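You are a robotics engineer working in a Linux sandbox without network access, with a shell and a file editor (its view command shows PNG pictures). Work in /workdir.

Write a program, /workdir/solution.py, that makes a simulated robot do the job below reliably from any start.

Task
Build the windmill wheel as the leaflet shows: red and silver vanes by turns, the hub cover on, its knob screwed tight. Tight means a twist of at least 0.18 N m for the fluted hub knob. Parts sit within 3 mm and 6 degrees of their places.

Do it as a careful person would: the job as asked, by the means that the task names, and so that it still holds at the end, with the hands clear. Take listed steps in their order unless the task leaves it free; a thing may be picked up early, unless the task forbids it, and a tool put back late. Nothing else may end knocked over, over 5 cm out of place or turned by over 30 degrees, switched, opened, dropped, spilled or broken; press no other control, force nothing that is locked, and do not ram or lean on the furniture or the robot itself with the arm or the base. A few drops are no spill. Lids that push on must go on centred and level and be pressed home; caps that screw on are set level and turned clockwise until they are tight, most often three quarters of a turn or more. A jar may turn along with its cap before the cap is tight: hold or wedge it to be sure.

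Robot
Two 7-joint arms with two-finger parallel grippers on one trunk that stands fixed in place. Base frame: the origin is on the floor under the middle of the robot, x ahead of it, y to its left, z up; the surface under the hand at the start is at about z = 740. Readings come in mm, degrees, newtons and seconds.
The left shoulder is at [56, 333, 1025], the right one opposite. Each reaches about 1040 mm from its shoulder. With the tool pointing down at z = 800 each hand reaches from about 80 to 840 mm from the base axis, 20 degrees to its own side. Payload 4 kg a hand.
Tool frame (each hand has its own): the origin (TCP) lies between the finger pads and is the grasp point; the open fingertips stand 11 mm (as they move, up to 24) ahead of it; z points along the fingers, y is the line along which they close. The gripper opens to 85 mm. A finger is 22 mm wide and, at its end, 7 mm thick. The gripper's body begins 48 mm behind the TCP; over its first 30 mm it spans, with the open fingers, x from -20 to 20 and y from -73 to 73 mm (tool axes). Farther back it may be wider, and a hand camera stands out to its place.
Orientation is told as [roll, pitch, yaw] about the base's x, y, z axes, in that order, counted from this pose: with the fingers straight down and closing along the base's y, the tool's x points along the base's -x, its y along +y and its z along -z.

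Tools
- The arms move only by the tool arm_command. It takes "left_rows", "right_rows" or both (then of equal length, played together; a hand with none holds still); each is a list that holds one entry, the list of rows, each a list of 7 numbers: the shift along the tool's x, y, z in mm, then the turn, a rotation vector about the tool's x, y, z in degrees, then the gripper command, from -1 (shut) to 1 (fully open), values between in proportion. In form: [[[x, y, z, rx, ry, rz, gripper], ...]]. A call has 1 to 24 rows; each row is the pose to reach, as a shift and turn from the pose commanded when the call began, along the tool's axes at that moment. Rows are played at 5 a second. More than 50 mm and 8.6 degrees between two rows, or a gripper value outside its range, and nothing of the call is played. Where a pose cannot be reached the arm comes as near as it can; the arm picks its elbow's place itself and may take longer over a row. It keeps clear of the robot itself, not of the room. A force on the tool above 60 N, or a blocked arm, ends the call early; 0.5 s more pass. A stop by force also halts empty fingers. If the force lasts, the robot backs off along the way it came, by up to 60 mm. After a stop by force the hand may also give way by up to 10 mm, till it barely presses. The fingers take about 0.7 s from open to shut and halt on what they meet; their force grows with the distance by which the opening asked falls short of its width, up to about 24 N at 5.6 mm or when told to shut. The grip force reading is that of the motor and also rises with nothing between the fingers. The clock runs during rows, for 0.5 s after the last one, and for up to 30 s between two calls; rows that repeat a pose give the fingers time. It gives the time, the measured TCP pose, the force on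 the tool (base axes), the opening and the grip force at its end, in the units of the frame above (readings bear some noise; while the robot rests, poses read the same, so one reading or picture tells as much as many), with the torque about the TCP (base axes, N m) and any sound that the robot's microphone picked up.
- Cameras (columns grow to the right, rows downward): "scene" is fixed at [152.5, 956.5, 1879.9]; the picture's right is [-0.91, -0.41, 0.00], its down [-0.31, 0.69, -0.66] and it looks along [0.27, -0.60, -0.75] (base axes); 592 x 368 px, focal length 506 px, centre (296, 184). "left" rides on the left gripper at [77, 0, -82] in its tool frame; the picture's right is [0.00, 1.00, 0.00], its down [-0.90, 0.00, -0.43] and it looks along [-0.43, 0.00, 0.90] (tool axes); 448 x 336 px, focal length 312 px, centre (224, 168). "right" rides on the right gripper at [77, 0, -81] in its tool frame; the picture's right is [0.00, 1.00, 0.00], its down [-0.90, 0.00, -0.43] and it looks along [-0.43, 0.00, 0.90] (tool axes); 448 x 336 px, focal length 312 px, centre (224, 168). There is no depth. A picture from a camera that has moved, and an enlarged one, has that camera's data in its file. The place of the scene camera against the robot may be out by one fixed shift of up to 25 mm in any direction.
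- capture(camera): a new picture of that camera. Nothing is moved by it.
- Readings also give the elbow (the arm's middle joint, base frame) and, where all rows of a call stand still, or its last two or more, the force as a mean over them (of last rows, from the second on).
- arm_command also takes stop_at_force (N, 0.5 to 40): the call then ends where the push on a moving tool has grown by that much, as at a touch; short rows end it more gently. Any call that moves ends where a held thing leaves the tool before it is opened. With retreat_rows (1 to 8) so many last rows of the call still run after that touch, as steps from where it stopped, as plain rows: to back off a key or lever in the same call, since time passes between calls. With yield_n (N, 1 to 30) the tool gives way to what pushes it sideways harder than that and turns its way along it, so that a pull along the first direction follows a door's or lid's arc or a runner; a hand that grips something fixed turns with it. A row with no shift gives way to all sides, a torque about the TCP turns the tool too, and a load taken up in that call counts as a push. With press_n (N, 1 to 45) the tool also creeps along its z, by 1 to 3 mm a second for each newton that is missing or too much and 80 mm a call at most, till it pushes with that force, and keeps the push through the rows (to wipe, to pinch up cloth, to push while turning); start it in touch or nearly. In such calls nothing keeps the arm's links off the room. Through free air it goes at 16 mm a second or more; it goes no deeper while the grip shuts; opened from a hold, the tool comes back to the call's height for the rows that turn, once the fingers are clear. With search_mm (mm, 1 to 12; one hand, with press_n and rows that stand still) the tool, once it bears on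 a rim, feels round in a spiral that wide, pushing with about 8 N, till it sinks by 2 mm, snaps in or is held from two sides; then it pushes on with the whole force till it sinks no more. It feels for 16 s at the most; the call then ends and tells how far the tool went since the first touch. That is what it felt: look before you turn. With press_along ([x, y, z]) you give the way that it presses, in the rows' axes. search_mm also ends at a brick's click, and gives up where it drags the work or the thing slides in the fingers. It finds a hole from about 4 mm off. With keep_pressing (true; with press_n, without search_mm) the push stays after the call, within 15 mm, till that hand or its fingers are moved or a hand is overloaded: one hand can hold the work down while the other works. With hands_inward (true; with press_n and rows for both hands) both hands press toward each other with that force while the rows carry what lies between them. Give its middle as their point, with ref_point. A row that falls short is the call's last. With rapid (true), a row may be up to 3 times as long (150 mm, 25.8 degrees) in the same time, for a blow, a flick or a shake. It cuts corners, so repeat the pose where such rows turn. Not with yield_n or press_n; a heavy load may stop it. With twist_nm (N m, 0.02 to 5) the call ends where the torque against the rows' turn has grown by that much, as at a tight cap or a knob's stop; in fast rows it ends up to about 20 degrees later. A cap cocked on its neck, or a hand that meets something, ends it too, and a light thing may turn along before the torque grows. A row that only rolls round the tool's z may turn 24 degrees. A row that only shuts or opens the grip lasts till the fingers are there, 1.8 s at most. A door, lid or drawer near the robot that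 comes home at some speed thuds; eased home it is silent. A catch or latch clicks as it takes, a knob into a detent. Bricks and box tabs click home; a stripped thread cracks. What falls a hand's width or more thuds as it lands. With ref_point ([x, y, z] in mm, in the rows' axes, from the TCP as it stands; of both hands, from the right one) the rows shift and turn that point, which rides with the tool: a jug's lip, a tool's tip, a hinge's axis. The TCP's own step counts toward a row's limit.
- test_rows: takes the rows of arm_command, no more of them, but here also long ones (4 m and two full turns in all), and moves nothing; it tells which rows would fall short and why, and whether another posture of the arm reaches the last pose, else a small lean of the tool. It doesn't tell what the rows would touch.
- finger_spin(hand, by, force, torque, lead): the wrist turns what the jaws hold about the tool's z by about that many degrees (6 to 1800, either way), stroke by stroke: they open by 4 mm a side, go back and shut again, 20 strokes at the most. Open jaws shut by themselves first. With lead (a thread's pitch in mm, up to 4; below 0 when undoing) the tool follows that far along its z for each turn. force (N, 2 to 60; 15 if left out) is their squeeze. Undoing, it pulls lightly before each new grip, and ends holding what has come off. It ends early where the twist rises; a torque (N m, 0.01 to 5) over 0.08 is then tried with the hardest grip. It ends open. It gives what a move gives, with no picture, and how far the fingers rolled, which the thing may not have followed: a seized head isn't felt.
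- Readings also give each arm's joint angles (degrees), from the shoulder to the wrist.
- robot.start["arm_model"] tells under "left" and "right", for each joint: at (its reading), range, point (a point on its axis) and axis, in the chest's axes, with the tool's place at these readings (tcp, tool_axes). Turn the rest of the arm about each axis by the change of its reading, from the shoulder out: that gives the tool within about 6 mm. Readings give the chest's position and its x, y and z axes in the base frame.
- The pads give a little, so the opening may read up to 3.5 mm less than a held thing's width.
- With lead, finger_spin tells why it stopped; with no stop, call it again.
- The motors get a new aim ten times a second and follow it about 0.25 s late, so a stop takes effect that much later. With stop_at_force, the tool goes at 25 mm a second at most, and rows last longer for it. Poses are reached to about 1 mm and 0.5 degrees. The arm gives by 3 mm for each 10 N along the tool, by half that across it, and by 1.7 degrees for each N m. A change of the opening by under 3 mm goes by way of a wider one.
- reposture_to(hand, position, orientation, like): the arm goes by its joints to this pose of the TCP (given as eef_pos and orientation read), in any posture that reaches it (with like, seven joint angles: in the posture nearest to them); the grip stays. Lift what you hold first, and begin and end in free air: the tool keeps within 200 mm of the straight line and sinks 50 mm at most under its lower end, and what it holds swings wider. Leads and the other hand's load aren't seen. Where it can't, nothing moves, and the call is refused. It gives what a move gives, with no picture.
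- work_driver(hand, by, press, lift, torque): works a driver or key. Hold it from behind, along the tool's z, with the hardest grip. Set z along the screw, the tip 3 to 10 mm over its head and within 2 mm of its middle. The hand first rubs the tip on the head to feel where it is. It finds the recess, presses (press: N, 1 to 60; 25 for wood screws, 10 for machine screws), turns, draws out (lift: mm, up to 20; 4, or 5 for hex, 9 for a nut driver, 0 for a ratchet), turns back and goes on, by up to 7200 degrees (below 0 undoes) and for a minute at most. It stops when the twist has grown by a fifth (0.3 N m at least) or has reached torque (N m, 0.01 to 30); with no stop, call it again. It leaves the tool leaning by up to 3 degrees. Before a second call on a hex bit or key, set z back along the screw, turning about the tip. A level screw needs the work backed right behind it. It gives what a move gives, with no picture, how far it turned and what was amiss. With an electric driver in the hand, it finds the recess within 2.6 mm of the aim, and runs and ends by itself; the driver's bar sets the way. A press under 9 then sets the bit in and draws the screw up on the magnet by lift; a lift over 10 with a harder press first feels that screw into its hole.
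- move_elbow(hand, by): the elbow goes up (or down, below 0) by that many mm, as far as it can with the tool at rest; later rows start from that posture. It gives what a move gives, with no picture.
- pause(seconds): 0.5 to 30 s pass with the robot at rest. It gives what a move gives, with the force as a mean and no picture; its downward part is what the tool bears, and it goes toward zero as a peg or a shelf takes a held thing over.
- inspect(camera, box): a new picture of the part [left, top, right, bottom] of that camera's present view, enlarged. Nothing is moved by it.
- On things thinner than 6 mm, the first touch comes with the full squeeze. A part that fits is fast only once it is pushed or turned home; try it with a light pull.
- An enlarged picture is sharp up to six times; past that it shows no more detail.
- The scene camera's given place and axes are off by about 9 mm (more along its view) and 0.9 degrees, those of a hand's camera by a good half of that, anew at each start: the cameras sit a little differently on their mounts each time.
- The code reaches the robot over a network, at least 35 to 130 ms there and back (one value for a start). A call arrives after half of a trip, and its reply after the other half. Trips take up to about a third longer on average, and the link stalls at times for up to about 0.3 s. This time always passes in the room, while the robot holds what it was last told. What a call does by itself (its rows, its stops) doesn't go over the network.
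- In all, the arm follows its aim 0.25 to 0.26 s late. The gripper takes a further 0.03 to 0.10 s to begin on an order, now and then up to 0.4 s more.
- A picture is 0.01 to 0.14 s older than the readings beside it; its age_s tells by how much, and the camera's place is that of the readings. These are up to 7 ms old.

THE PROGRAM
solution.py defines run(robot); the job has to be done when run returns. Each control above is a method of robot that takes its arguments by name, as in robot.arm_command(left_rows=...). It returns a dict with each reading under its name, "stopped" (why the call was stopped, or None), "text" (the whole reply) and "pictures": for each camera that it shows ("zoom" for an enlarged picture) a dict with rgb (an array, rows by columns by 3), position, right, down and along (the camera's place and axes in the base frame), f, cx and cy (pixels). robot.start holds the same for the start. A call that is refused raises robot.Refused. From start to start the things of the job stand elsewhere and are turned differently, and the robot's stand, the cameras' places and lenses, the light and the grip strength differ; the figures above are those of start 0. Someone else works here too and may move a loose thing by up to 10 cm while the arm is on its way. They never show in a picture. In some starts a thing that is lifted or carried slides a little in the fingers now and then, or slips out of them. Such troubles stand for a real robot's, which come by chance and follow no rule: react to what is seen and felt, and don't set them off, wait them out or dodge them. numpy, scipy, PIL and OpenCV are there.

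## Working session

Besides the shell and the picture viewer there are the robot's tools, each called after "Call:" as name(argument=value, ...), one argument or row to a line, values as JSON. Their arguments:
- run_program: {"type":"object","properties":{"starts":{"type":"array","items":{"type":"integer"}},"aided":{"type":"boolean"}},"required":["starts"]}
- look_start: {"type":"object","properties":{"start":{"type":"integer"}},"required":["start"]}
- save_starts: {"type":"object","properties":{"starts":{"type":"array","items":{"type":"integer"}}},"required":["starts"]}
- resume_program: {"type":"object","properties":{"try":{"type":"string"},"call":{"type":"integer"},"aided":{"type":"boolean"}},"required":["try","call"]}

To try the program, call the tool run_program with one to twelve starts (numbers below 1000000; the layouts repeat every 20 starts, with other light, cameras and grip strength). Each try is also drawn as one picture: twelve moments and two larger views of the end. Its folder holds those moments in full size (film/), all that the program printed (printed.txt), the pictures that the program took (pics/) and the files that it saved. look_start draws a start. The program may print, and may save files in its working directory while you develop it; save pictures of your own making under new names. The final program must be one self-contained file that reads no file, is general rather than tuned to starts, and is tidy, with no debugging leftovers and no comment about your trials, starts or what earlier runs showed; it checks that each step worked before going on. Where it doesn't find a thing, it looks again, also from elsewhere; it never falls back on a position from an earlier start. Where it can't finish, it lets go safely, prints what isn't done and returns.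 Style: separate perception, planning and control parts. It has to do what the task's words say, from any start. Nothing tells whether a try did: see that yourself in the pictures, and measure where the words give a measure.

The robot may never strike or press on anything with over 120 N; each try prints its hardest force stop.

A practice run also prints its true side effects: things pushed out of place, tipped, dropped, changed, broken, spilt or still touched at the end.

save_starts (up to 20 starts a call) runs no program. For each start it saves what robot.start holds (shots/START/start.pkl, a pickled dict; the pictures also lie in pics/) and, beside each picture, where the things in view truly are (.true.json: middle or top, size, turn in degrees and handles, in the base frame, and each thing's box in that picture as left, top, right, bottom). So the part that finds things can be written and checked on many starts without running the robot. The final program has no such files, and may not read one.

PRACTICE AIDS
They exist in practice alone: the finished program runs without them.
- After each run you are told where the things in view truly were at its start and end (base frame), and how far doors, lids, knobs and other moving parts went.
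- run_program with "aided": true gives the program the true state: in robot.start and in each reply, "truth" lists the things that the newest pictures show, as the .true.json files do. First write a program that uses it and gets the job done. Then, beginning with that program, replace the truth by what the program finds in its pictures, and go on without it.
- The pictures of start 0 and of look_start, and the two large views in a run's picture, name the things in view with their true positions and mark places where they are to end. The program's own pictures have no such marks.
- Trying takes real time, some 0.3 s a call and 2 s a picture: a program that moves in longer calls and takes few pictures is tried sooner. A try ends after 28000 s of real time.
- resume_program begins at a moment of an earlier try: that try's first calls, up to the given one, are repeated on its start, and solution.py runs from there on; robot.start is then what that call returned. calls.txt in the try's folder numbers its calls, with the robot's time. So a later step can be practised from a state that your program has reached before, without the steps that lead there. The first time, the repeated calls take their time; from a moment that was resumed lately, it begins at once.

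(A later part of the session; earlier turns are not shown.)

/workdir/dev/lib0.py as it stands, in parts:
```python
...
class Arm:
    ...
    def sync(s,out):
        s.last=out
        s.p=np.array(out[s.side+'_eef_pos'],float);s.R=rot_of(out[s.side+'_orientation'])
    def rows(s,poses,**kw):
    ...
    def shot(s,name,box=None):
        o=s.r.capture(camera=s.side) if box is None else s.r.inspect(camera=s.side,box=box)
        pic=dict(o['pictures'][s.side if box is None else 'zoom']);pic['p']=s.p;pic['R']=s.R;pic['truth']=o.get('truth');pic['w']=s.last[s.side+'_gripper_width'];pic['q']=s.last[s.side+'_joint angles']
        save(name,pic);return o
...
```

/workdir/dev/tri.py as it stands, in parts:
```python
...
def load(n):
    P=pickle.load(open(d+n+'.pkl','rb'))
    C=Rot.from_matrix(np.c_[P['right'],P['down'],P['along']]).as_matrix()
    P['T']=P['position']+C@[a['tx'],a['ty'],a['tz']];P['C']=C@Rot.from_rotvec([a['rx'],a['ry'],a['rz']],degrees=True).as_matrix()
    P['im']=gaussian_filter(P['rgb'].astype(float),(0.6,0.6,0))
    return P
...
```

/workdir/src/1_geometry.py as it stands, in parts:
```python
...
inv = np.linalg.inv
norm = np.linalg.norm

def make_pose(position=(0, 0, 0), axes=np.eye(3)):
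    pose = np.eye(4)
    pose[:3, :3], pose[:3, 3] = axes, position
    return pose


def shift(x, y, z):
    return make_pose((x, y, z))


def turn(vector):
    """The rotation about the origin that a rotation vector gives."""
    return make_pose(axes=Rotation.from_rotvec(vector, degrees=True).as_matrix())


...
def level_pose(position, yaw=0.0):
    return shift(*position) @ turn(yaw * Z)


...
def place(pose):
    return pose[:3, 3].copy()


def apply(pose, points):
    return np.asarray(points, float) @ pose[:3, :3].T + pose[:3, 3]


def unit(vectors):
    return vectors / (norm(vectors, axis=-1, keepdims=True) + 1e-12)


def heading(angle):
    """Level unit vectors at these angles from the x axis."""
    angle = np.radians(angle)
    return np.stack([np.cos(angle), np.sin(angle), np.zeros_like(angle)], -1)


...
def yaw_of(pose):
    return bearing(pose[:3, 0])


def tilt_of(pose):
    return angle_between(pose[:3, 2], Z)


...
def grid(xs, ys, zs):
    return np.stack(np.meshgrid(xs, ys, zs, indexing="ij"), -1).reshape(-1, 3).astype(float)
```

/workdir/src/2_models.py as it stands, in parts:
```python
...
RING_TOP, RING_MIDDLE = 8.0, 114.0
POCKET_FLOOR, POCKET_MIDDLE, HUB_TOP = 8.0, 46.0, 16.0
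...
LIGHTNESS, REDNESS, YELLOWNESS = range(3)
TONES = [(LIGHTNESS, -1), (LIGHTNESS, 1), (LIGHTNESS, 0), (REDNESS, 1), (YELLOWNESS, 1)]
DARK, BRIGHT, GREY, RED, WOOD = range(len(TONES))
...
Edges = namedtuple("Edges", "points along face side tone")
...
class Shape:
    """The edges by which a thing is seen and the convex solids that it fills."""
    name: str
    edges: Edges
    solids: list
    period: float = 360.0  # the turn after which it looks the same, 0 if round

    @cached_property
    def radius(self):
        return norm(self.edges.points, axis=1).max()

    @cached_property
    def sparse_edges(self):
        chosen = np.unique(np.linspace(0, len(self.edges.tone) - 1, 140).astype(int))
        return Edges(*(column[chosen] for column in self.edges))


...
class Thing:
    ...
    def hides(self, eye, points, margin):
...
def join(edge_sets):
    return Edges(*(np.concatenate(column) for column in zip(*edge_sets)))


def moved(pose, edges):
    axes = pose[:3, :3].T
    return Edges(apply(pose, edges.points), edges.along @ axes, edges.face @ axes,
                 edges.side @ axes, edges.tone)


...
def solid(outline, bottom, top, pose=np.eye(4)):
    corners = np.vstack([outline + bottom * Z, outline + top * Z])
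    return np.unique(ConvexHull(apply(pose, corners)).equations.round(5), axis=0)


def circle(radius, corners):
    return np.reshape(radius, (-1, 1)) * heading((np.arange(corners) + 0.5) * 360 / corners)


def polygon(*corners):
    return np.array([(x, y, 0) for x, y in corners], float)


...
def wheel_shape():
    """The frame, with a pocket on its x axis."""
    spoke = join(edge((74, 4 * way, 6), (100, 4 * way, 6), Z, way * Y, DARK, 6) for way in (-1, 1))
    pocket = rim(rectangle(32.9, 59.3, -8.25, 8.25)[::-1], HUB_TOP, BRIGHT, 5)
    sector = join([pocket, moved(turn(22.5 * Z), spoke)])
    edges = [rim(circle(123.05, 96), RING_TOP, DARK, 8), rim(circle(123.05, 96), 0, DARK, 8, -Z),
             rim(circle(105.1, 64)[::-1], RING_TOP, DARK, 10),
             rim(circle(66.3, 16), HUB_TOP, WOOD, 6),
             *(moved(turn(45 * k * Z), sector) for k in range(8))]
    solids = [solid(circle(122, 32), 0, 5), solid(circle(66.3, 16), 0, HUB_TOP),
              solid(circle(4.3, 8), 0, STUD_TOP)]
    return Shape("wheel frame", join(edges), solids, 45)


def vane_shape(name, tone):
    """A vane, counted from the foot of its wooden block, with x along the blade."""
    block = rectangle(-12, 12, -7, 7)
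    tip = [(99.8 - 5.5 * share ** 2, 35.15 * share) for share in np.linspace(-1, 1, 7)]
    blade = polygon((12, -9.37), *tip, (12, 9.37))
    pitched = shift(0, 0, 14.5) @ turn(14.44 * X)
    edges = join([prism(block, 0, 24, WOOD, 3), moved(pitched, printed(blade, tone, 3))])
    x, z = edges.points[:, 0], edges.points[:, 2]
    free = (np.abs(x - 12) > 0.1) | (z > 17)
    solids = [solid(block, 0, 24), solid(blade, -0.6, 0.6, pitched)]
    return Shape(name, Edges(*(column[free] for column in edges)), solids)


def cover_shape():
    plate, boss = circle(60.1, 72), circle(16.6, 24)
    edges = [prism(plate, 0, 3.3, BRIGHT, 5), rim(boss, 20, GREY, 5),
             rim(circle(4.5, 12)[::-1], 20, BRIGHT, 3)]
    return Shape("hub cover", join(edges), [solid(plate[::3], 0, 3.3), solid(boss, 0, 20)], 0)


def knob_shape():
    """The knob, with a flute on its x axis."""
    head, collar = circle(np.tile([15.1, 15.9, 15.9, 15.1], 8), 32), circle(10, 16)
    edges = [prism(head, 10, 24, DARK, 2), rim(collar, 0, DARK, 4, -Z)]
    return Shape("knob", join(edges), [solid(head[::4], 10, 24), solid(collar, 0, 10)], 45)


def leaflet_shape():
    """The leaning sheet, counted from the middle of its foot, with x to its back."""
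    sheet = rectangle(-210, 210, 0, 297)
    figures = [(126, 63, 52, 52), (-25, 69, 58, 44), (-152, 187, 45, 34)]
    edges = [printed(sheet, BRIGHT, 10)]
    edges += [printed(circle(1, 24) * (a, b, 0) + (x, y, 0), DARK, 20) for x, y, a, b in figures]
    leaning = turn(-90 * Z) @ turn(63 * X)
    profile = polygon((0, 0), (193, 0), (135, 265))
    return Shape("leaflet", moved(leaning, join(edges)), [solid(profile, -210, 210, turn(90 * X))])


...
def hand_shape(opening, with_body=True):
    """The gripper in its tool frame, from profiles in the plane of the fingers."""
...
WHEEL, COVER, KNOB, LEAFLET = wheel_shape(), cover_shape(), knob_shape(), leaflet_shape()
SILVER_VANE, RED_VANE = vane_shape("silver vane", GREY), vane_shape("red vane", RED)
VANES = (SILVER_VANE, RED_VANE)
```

View /workdir/v/a.png

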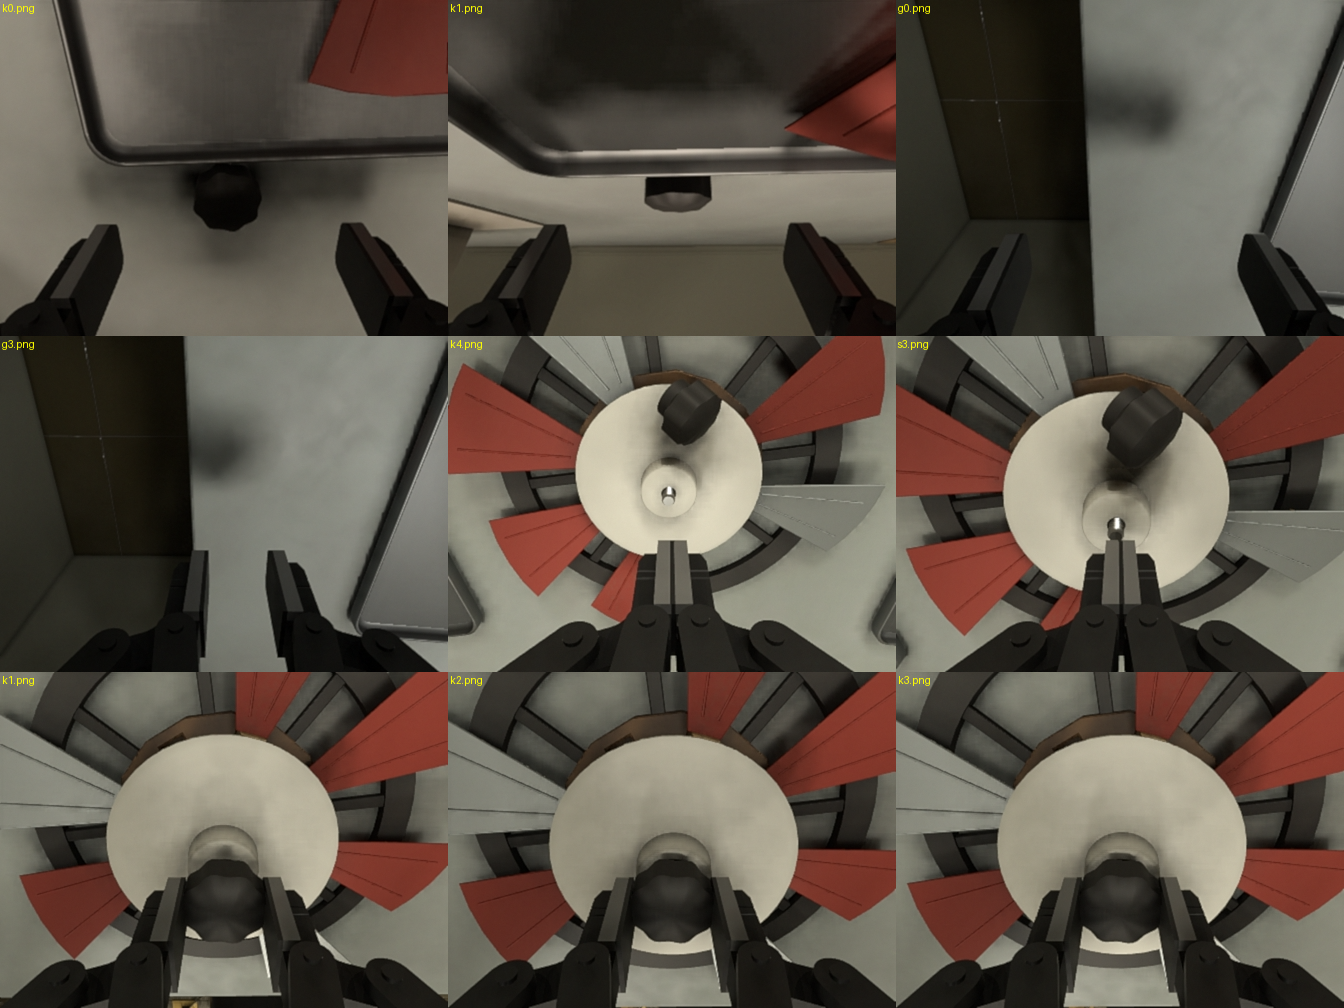

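```bash
cd /workdir && python - <<'EOF'
import re
p='src/2_models.py';s=open(p).read()
s=s.replace('''    period: float = 360.0  # the turn after which it looks the same, 0 if round
''','''    spots: list = ()  # points on it, each with its tone; a search starts from the first
    period: float = 360.0  # the turn after which it looks the same, 0 if round
''')
s=s.replace('''    return Shape("wheel frame", join(edges), solids, 45)''','''    spots = [(HUB_TOP * Z + 22 * heading(angle), WOOD) for angle in range(0, 360, 90)]
    spots += [(RING_TOP * Z + RING_MIDDLE * heading(angle), DARK) for angle in range(22, 360, 45)]
    return Shape("wheel frame", join(edges), solids, spots, 45)''')
s=s.replace('''    return Shape(name, Edges(*(column[free] for column in edges)), solids)''','''    spots = [((x, 0, 20), WOOD) for x in (0, -6, 6)]
    spots += [(point, tone) for point in apply(pitched, polygon((50, 0), (80, -18), (80, 18)))]
    return Shape(name, Edges(*(column[free] for column in edges)), solids, spots)''')
s=s.replace('''    return Shape("hub cover", join(edges), [solid(plate[::3], 0, 3.3), solid(boss, 0, 20)], 0)''','''    solids = [solid(plate[::3], 0, 3.3), solid(boss, 0, 20)]
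    return Shape("hub cover", join(edges), solids, [(p + 3 * Z, BRIGHT) for p in circle(48, 8)], 0)''')
s=s.replace('''    return Shape("knob", join(edges), [solid(head[::4], 10, 24), solid(collar, 0, 10)], 45)''','''    solids = [solid(head[::4], 10, 24), solid(collar, 0, 10)]
    return Shape("knob", join(edges), solids, [(p + 17 * Z, DARK) for p in circle(9, 4)], 45)''')
s=s.replace('''    return Shape("leaflet", moved(leaning, join(edges)), [solid(profile, -210, 210, turn(90 * X))])''','''    spots = [(point, BRIGHT) for point in apply(leaning, grid([-190, -90, 60, 190], [22], [0]))]
    return Shape("leaflet", moved(leaning, join(edges)), [solid(profile, -210, 210, turn(90 * X))],
                 spots)''')
s=s.replace("points on it, each with its tone; a search starts from the first","points on its faces, each with its tone")
open(p,'w').write(s)
EOF
cat > src/3_perception.py <<'EOF'

# =============================================================================
# Perception
# =============================================================================

# How far a fitted pose may stray from its first guess, in the part's own axes:
# three shifts, then three turns.
ON_TABLE = (30, 30, 0.3, 0.1, 0.1, 20)
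UNCALIBRATED = (30, 30, 12, 1.5, 1.5, 20)
LYING = (15, 15, 6, 8, 8, 20)
IN_FINGERS = (5, 0.3, 5, 0.5, 5, 0.7)

FAINT_EDGE = {DARK: 0.03, BRIGHT: 0.015, GREY: 0.008, RED: 0.02, WOOD: 0.015}
DIRECTIONS = 16

Matches = namedtuple("Matches", "view points pixels normals weights offsets")
Sighting = namedtuple("Sighting", "shape pose support count")


def white_balanced(rgb):
    """The picture without its colour cast, judged by the things that are nearly grey."""
    pixels = rgb[::4, ::4].reshape(-1, 3) + 1
    cast = np.ones(3)
    for limit in (0.4, 0.15):
        lightness = pixels.mean(1)
        grey = (np.ptp(pixels / cast, axis=1) < limit * lightness) & (lightness > 45)
        if grey.sum() > 200:
            cast = np.median(pixels[grey] / lightness[grey, None], axis=0)
    return (rgb / cast).astype(np.float32)


class View:
    """A picture of a hand camera, with the fingers that stand in it."""

    def __init__(self, picture, mount, fingers):
        axes = np.column_stack([picture[key] for key in ("right", "down", "along")])
        self.reported = make_pose(picture["position"], Rotation.from_matrix(axes).as_matrix())
        self.pose = self.reported @ mount
        self.fingers = fingers
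        self.focal = picture["f"]
        self.centre = np.array([picture["cx"], picture["cy"]]) - 0.5
        red, green, blue = cv2.split(white_balanced(np.asarray(picture["rgb"], np.float32)))
        self.size = np.array(red.shape[::-1])
        self.channels = [cv2.GaussianBlur(channel, (0, 0), blur) for channel, blur in
                         (((red + green + blue) / 3, 0.7), (red - green, 1.0), (green - blue, 1.0))]
        self.level = cv2.GaussianBlur(self.channels[LIGHTNESS], (0, 0), 3) + 15
        self.gradients = [[cv2.Scharr(channel, -1, *order, scale=1 / 32)
                           for order in ((1, 0), (0, 1))] for channel in self.channels]
        self.grain = [np.median(np.hypot(*gradient)) for gradient in self.gradients]
        self.edge_maps = {}

    @property
    def eye(self):
        return place(self.pose)

    @cached_property
    def tone_masks(self):
        lightness, redness, yellowness = self.channels
        redness, yellowness = redness / (lightness + 15), yellowness / (lightness + 15)
        grey = np.hypot(redness, yellowness) < 0.2
        light = np.percentile(lightness, 80)
        masks = {DARK: grey & (lightness < 0.6 * light), BRIGHT: grey & (lightness > 0.7 * light),
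                 GREY: grey, RED: (redness > 0.3) & (redness > 2 * yellowness),
                 WOOD: (yellowness > 0.13) & (redness > 0.04) & (redness < 2.2 * yellowness)}
        return np.array([masks[tone] for tone in range(len(TONES))])

    def pixels_of(self, camera_points):
        depth = np.maximum(camera_points[..., 2:], 1e-3)
        return self.centre + self.focal * camera_points[..., :2] / depth

    def project(self, points, poses):
        """Where points of a part show, for one pose of it or for a stack of poses."""
        local = inv(self.pose) @ poses
        turned = points @ local[..., :3, :3].swapaxes(-1, -2)
        return self.pixels_of(turned + local[..., None, :3, 3])

    def scale_at(self, point):
        """Pixels to the mm."""
        return self.focal / max(apply(inv(self.pose), point)[2], 60)

    def covers(self, pixels, border=3):
        return np.all((pixels >= border) & (pixels < self.size - border - 1), axis=-1)

    def indices(self, pixels):
        whole = np.clip(pixels + 0.5, 0, self.size - 1).astype(int)
        return whole[..., 1], whole[..., 0]

    def unhidden(self, points, others):
        return ~np.any([thing.hides(self.eye, points, 1.5) for thing in (self.fingers, *others)], 0)

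    def outline(self, edges, poses):
        """The edges' pixels and outward directions, and which of them form the outline."""
        local = inv(self.pose) @ poses
        sight = inv(local)[..., None, :3, 3] - edges.points
        across = np.cross(sight, edges.along)
        across *= np.sign(dot(across, edges.face + edges.side))[..., None]
        normals = unit(across @ local[..., :2, :3].swapaxes(-1, -2))
        pixels = self.project(edges.points, poses)
        shown = dot(sight, edges.face) * dot(sight, edges.side) < 0
        return pixels, normals, shown & self.covers(pixels)

    def edge_strength(self, tone, dx, dy, level, normal):
        """The slope across an edge of this tone, and the trust in it from 0 to 1."""
        channel, sign = TONES[tone]
        slope = -(dx * normal[0] + dy * normal[1])
        slope = sign * slope if sign else np.abs(slope)
        clear = np.maximum(slope - 1.2 * np.abs(dx * normal[1] - dy * normal[0]), 0) ** 2
        return slope, clear / (clear + (FAINT_EDGE[tone] * level + self.grain[channel]) ** 2)

    def edge_profiles(self, tones, probes, normals):
        slopes, trust = np.zeros((2, *probes.shape[:2]))
        for tone in np.unique(tones):
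            rows = tones == tone
            where = [probes[rows, :, 1], probes[rows, :, 0]]
            sampled = [map_coordinates(image, where, order=2, prefilter=False, mode="nearest")
                       for image in (*self.gradients[TONES[tone][0]], self.level)]
            slopes[rows], trust[rows] = self.edge_strength(tone, *sampled, normals[rows].T[..., None])
        return slopes, trust

    def edge_map(self, tone, slack):
        """For each direction, the trust in the best edge within `slack` pixels."""
        if (tone, slack) not in self.edge_maps:
            disc = cv2.getStructuringElement(cv2.MORPH_ELLIPSE, (2 * slack + 1,) * 2)
            layers = []
            for normal in heading(np.arange(DIRECTIONS) * 360 / DIRECTIONS).astype(np.float32):
                _, trust = self.edge_strength(tone, *self.gradients[TONES[tone][0]], self.level, normal)
                layers.append(cv2.GaussianBlur(cv2.dilate(trust, disc), (0, 0), slack / 2))
            self.edge_maps[tone, slack] = np.array(layers, np.float16)
        return self.edge_maps[tone, slack]


def match_edges(view, thing, others, reach):
    """Looks for the picture's edge within `reach` pixels of each point of the outline."""
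    edges, points = thing.shape.edges, thing.points
    pixels, normals, shown = view.outline(edges, thing.pose)
    shown[shown] = (view.unhidden(points[shown], others)
                    & ~thing.hides(view.eye, points[shown], -0.7))
    pixels, normals = pixels[shown], normals[shown]
    steps = np.arange(-np.ceil(reach) - 1, np.ceil(reach) + 1.1, 0.5)
    probes = pixels[:, None] + steps[:, None] * normals[:, None]
    slopes, trust = view.edge_profiles(edges.tone[shown], probes, normals)
    before, middle, after = slopes[:, :-2], slopes[:, 1:-1], slopes[:, 2:]
    steps, trust = steps[1:-1], trust[:, 1:-1] * ((middle > before) & (middle >= after))
    merit = trust * np.sqrt(np.abs(middle)) * np.exp(-(steps / reach) ** 2)
    best = np.arange(len(pixels)), merit.argmax(1)
    peak = (after - before)[best] / (np.abs(2 * middle - before - after)[best] + 1e-9)
    offsets = steps[best[1]] + 0.25 * np.clip(peak, -1, 1)
    return Matches(view, edges.points[shown], pixels + offsets[:, None] * normals, normals,
                   trust[best], offsets)


def edge_errors(matches, camera, pose, tolerance):
    """How far the outline is off its matches; what exceeds the tolerance counts ever less."""
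    pixels = matches.view.pixels_of(apply(inv(camera) @ pose, matches.points))
    errors = dot(pixels - matches.pixels, matches.normals) / tolerance
    return np.sign(errors) * np.sqrt(matches.weights * np.log1p(errors ** 2))


def nudged(pose, change):
    return pose @ shift(*change[:3]) @ turn(change[3:])


def support_of(matches):
    """The share of the outline that the picture bears out."""
    return np.sum(matches.weights * np.exp(-(matches.offsets / 1.5) ** 2)) / max(len(matches.points), 1)


def fit(shape, guess, views, others, spread, reach=6.0):
    """Fits a shape's outline to the pictures, from a guess that is good to `reach` mm."""
    change = np.zeros(6)
    scales = [view.scale_at(place(guess)) for view in views]

    def matches_within(mm):
        thing = Thing(shape, nudged(guess, change))
        return [match_edges(view, thing, others, max(mm * scale, 2.0))
                for view, scale in zip(views, scales)]

    for share in (1, 0.7, 0.4, 0.2, 0):
        found = matches_within(share * reach)
        tolerance = 0.6 + share * reach * max(scales) / 4

        def errors(trial):
            pose = nudged(guess, trial)
            return np.concatenate([trial / spread] +
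                                  [edge_errors(m, m.view.pose, pose, tolerance) for m in found])

        change = least_squares(errors, change, method="lm", ftol=1e-4, max_nfev=120).x
    newest = matches_within(0)[-1]
    return Sighting(shape, nudged(guess, change), support_of(newest), len(newest.points))


def colour_scores(view, shape, poses):
    """For each pose, the share of the shape's spots that have their colour."""
    points, tones = (np.array(column) for column in zip(*shape.spots))
    pixels = view.project(points, poses)
    return np.mean(view.tone_masks[(tones, *view.indices(pixels))] & view.covers(pixels), axis=1)


def outline_scores(view, shape, poses, slack):
    """For each pose, how much of the outline has a fitting edge nearby."""
    edges = shape.sparse_edges
    pixels, normals, shown = view.outline(edges, poses)
    angles = np.arctan2(normals[..., 1], normals[..., 0]) * DIRECTIONS / (2 * np.pi)
    where = np.array([np.round(angles).astype(int) % DIRECTIONS, *view.indices(pixels)])
    trust = np.zeros(shown.shape)
    for tone in np.unique(edges.tone):
        columns = edges.tone == tone
        trust[:, columns] = view.edge_map(tone, slack)[tuple(where[:, :, columns])]
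    return np.sum(trust * shown, axis=1) / (shown.sum(1) + 10)


def search(view, shape, places, turns, others, spread, step, tries=4):
    """Tries the shape at every place in every turn and fits the most promising poses."""
    poses = [np.empty((0, 4, 4))]
    for axes in turns:
        trials = np.tile(axes, (len(places), 1, 1))
        trials[:, :3, 3] += places
        poses.append(trials[colour_scores(view, shape, trials) >= (0.8 if shape in VANES else 0.45)])
    poses = np.concatenate(poses)
    if not len(poses):
        return []
    slack = int(np.ceil(0.8 * step * view.scale_at(np.median(poses[:, :3, 3], axis=0))))
    scores = np.concatenate([outline_scores(view, shape, poses[i:i + 2000], slack)
                             for i in range(0, len(poses), 2000)])
    sightings = []
    while len(sightings) < tries and scores.max() > 0.25:
        guess = poses[scores.argmax()]
        scores[norm(poses[:, :2, 3] - guess[:2, 3], axis=1) < 20] = 0
        sightings.append(fit(shape, guess, [view], others, spread, 2 * step))
    return sorted(sightings, key=lambda sighting: -sighting.support)

EOF
cat >> src/1_geometry.py <<'EOF'

def dot(a, b):
    return np.einsum("...i,...i->...", a, b)

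EOF
cat > dev/common.py <<'EOF'
import pickle,json,glob,sys,time,os
for f in sorted(glob.glob('/workdir/src/[1-6]_*.py')): exec(compile(open(f).read(),f,'exec'))
np.set_printoptions(precision=2,suppress=True,linewidth=170)
def tool_of(pos,ori): return make_pose(pos,Rotation.from_euler('xyz',ori,degrees=True).as_matrix()@np.diag([-1.,1,-1]))
def shot_view(s,side):
    st=pickle.load(open(f'/workdir/shots/{s}/start.pkl','rb'))
    v=View(st['pictures'][side],np.eye(4),Thing(hand_shape(85,False),tool_of(st[side+'_eef_pos'],st[side+'_orientation'])))
    v.rgb=st['pictures'][side]['rgb'];v.truth=json.load(open(f'/workdir/shots/{s}/pics/000_{side}.true.json'))['things'];return v
def old_view(path,mount=np.eye(4)):
    P=pickle.load(open(path,'rb'));v=View(P,mount,Thing(hand_shape(round(P['w']),False),make_pose(P['p'],P['R'])));v.rgb=P['rgb'];v.truth=P['truth'];return v
def draw(v,things,others=(),k=2,text='',gamma=.8):
    im=cv2.resize(v.rgb,None,fx=k,fy=k,interpolation=cv2.INTER_CUBIC);im=(255*(im/255)**gamma).astype('u1').copy()
    for t in things:
        th=Thing(t.shape,t.pose)
        if t.shape.name=='hand':
            px,n,sh=v.outline(t.shape.edges,t.pose)
            for u in px[sh]: cv2.circle(im,tuple(((u+.5)*k).astype(int).tolist()),1,(0,255,255),-1)
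            continue
        m=match_edges(v,th,others,2)
        for u,n,o,w in zip(m.pixels,m.normals,m.offsets,m.weights):
            u=u-n*o;cv2.circle(im,tuple(((u+.5)*k).astype(int).tolist()),1 if k>1 else 0,(0,255,0) if w>.5 and abs(o)<1.2 else (255,0,255),-1)
        if hasattr(t,'support'):
            u=v.project(np.zeros((1,3)),t.pose)[0];cv2.putText(im,f'{t.shape.name[:3]} {t.support:.2f}/{t.count}',tuple((np.clip(u,10,[380,330])*k).astype(int).tolist()),0,.4,(255,255,0))
    cv2.putText(im,text,(3,12),0,.45,(255,255,0));return im
def sheet(ims,cols,path='/workdir/v/a.png'):
    ims=list(ims)
    while len(ims)%cols: ims.append(ims[0]*0)
    cv2.imwrite(path,np.vstack([np.hstack(ims[i:i+cols]) for i in range(0,len(ims),cols)])[...,::-1])
def txt(p): return f'{place(p).round(1)} yaw {yaw_of(p):.1f} tilt {tilt_of(p):.1f}'
NAMES={'windmill wheel frame':WHEEL,'red windmill vane':RED_VANE,'silver windmill vane':SILVER_VANE,'windmill hub cover':COVER,'fluted hub knob':KNOB,'windmill leaflet':LEAFLET}
CENTRE={WHEEL:(0,0,31.5),RED_VANE:(43.9,0,12.2),SILVER_VANE:(43.9,0,12.2),COVER:(0,0,10),KNOB:(0,0,12),LEAFLET:(96,0,132.5)}
def true_things(truth):
    out=[]
    for t in truth or []:
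        if t['name'] in NAMES:
            sh=NAMES[t['name']];th=Thing(sh,level_pose(t['centre'],t['yaw']+(90 if sh is LEAFLET else 0))@shift(*-np.array(CENTRE[sh])));th.tilt=t['tilt'];out.append(th)
    return out
EOF
cat > dev/t1.py <<'EOF'
exec(open('/workdir/dev/common.py').read())
ims=[]
for s in map(int,sys.argv[1:]):
  for side in ('left','right'):
    v=shot_view(s,side);out=[]
    for shape,step,turns,spread in ((WHEEL,8,[0],UNCALIBRATED),(COVER,5,[0],LYING),(KNOB,3,[0],LYING),(RED_VANE,4,range(0,360,5),LYING),(SILVER_VANE,4,range(0,360,5),LYING)):
        t0=time.time()
        P=grid(np.arange(250,1000,step),np.arange(-750,750,step),[740 if shape is WHEEL else 744])
        px=v.project(P+20*Z,np.eye(4));ok=v.covers(px)
        if shape in VANES: ok&=v.tone_masks[WOOD][v.indices(px)]
        r=search(v,shape,P[ok],[turn(a*Z) for a in turns],[],spread,step,tries=1 if shape is WHEEL else 2 if shape not in VANES else 5)
        if shape is WHEEL and r:
            r=search(v,shape,place(r[0].pose)[None],[make_pose(axes=r[0].pose[:3,:3])@turn(a*Z) for a in range(0,45,3)],[],spread,3,1)
        print(s,side,shape.name,[(round(x.support,2),x.count) for x in r],round(time.time()-t0,2))
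        out+=[x for x in r if x.support>.3]
    ims.append(draw(v,out+[v.fingers],text=f'{s} {side}'))
sheet(ims,2)
EOF
python dev/t1.py 0 7 9 | sed 's/np.float64//g'
```

```text
0 left wheel frame [] 0.3
0 left hub cover [((0.44), 54), ((0.34), 55)] 0.2
0 left knob [((0.0), 0), ((0.0), 0)] 0.19
0 left red vane [] 0.24
0 left silver vane [((0.84), 97), ((0.84), 71), ((0.42), 113), ((0.35), 113), ((0.32), 113)] 3.08
0 right wheel frame [((0.89), 239)] 0.26
0 right hub cover [((0.26), 90), ((0.23), 80)] 0.31
0 right knob [((0.84), 62), ((0.63), 51)] 0.36
0 right red vane [((0.91), 107), ((0.89), 117)] 0.15
0 right silver vane [((0.51), 113), ((0.39), 93), ((0.36), 101), ((0.24), 95), ((0.22), 113)] 1.75
7 left wheel frame [] 0.12
7 left hub cover [((0.41), 58), ((0.34), 17)] 0.27
7 left knob [((0.87), 64), ((0.0), 0)] 0.25
7 left red vane [((0.84), 118), ((0.83), 118)] 0.11
7 left silver vane [((0.9), 99), ((0.87), 103), ((0.75), 98), ((0.5), 96), ((0.21), 102)] 0.46
7 right wheel frame [((0.88), 244)] 0.29
7 right hub cover [((0.86), 79), ((0.33), 90)] 0.28
7 right knob [((0.49), 52), ((0.42), 34)] 0.41
7 right red vane [((0.88), 117), ((0.85), 118)] 0.15
7 right silver vane [((0.51), 113), ((0.35), 115), ((0.32), 113), ((0.28), 118), ((0.28), 117)] 1.62
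9 left wheel frame [((0.85), 201)] 0.26
9 left hub cover [((0.25), 79), ((0.22), 80)] 0.31
9 left knob [((0.93), 63), ((0.46), 42)] 0.25
9 left red vane [((0.88), 118), ((0.86), 118), ((0.86), 118)] 0.16
9 left silver vane [((0.91), 118), ((0.9), 113), ((0.46), 113), ((0.3), 118), ((0.29), 113)] 1.42
9 right wheel frame [((0.85), 160)] 0.26
9 right hub cover [((0.84), 75), ((0.24), 81)] 0.23
9 right knob [((0.69), 11), ((0.4), 52)] 0.25
9 right red vane [((0.88), 117), ((0.86), 105), ((0.86), 105)] 0.16
9 right silver vane [((0.88), 109), ((0.64), 27), ((0.52), 30), ((0.4), 60), ((0.34), 26)] 1.27
```

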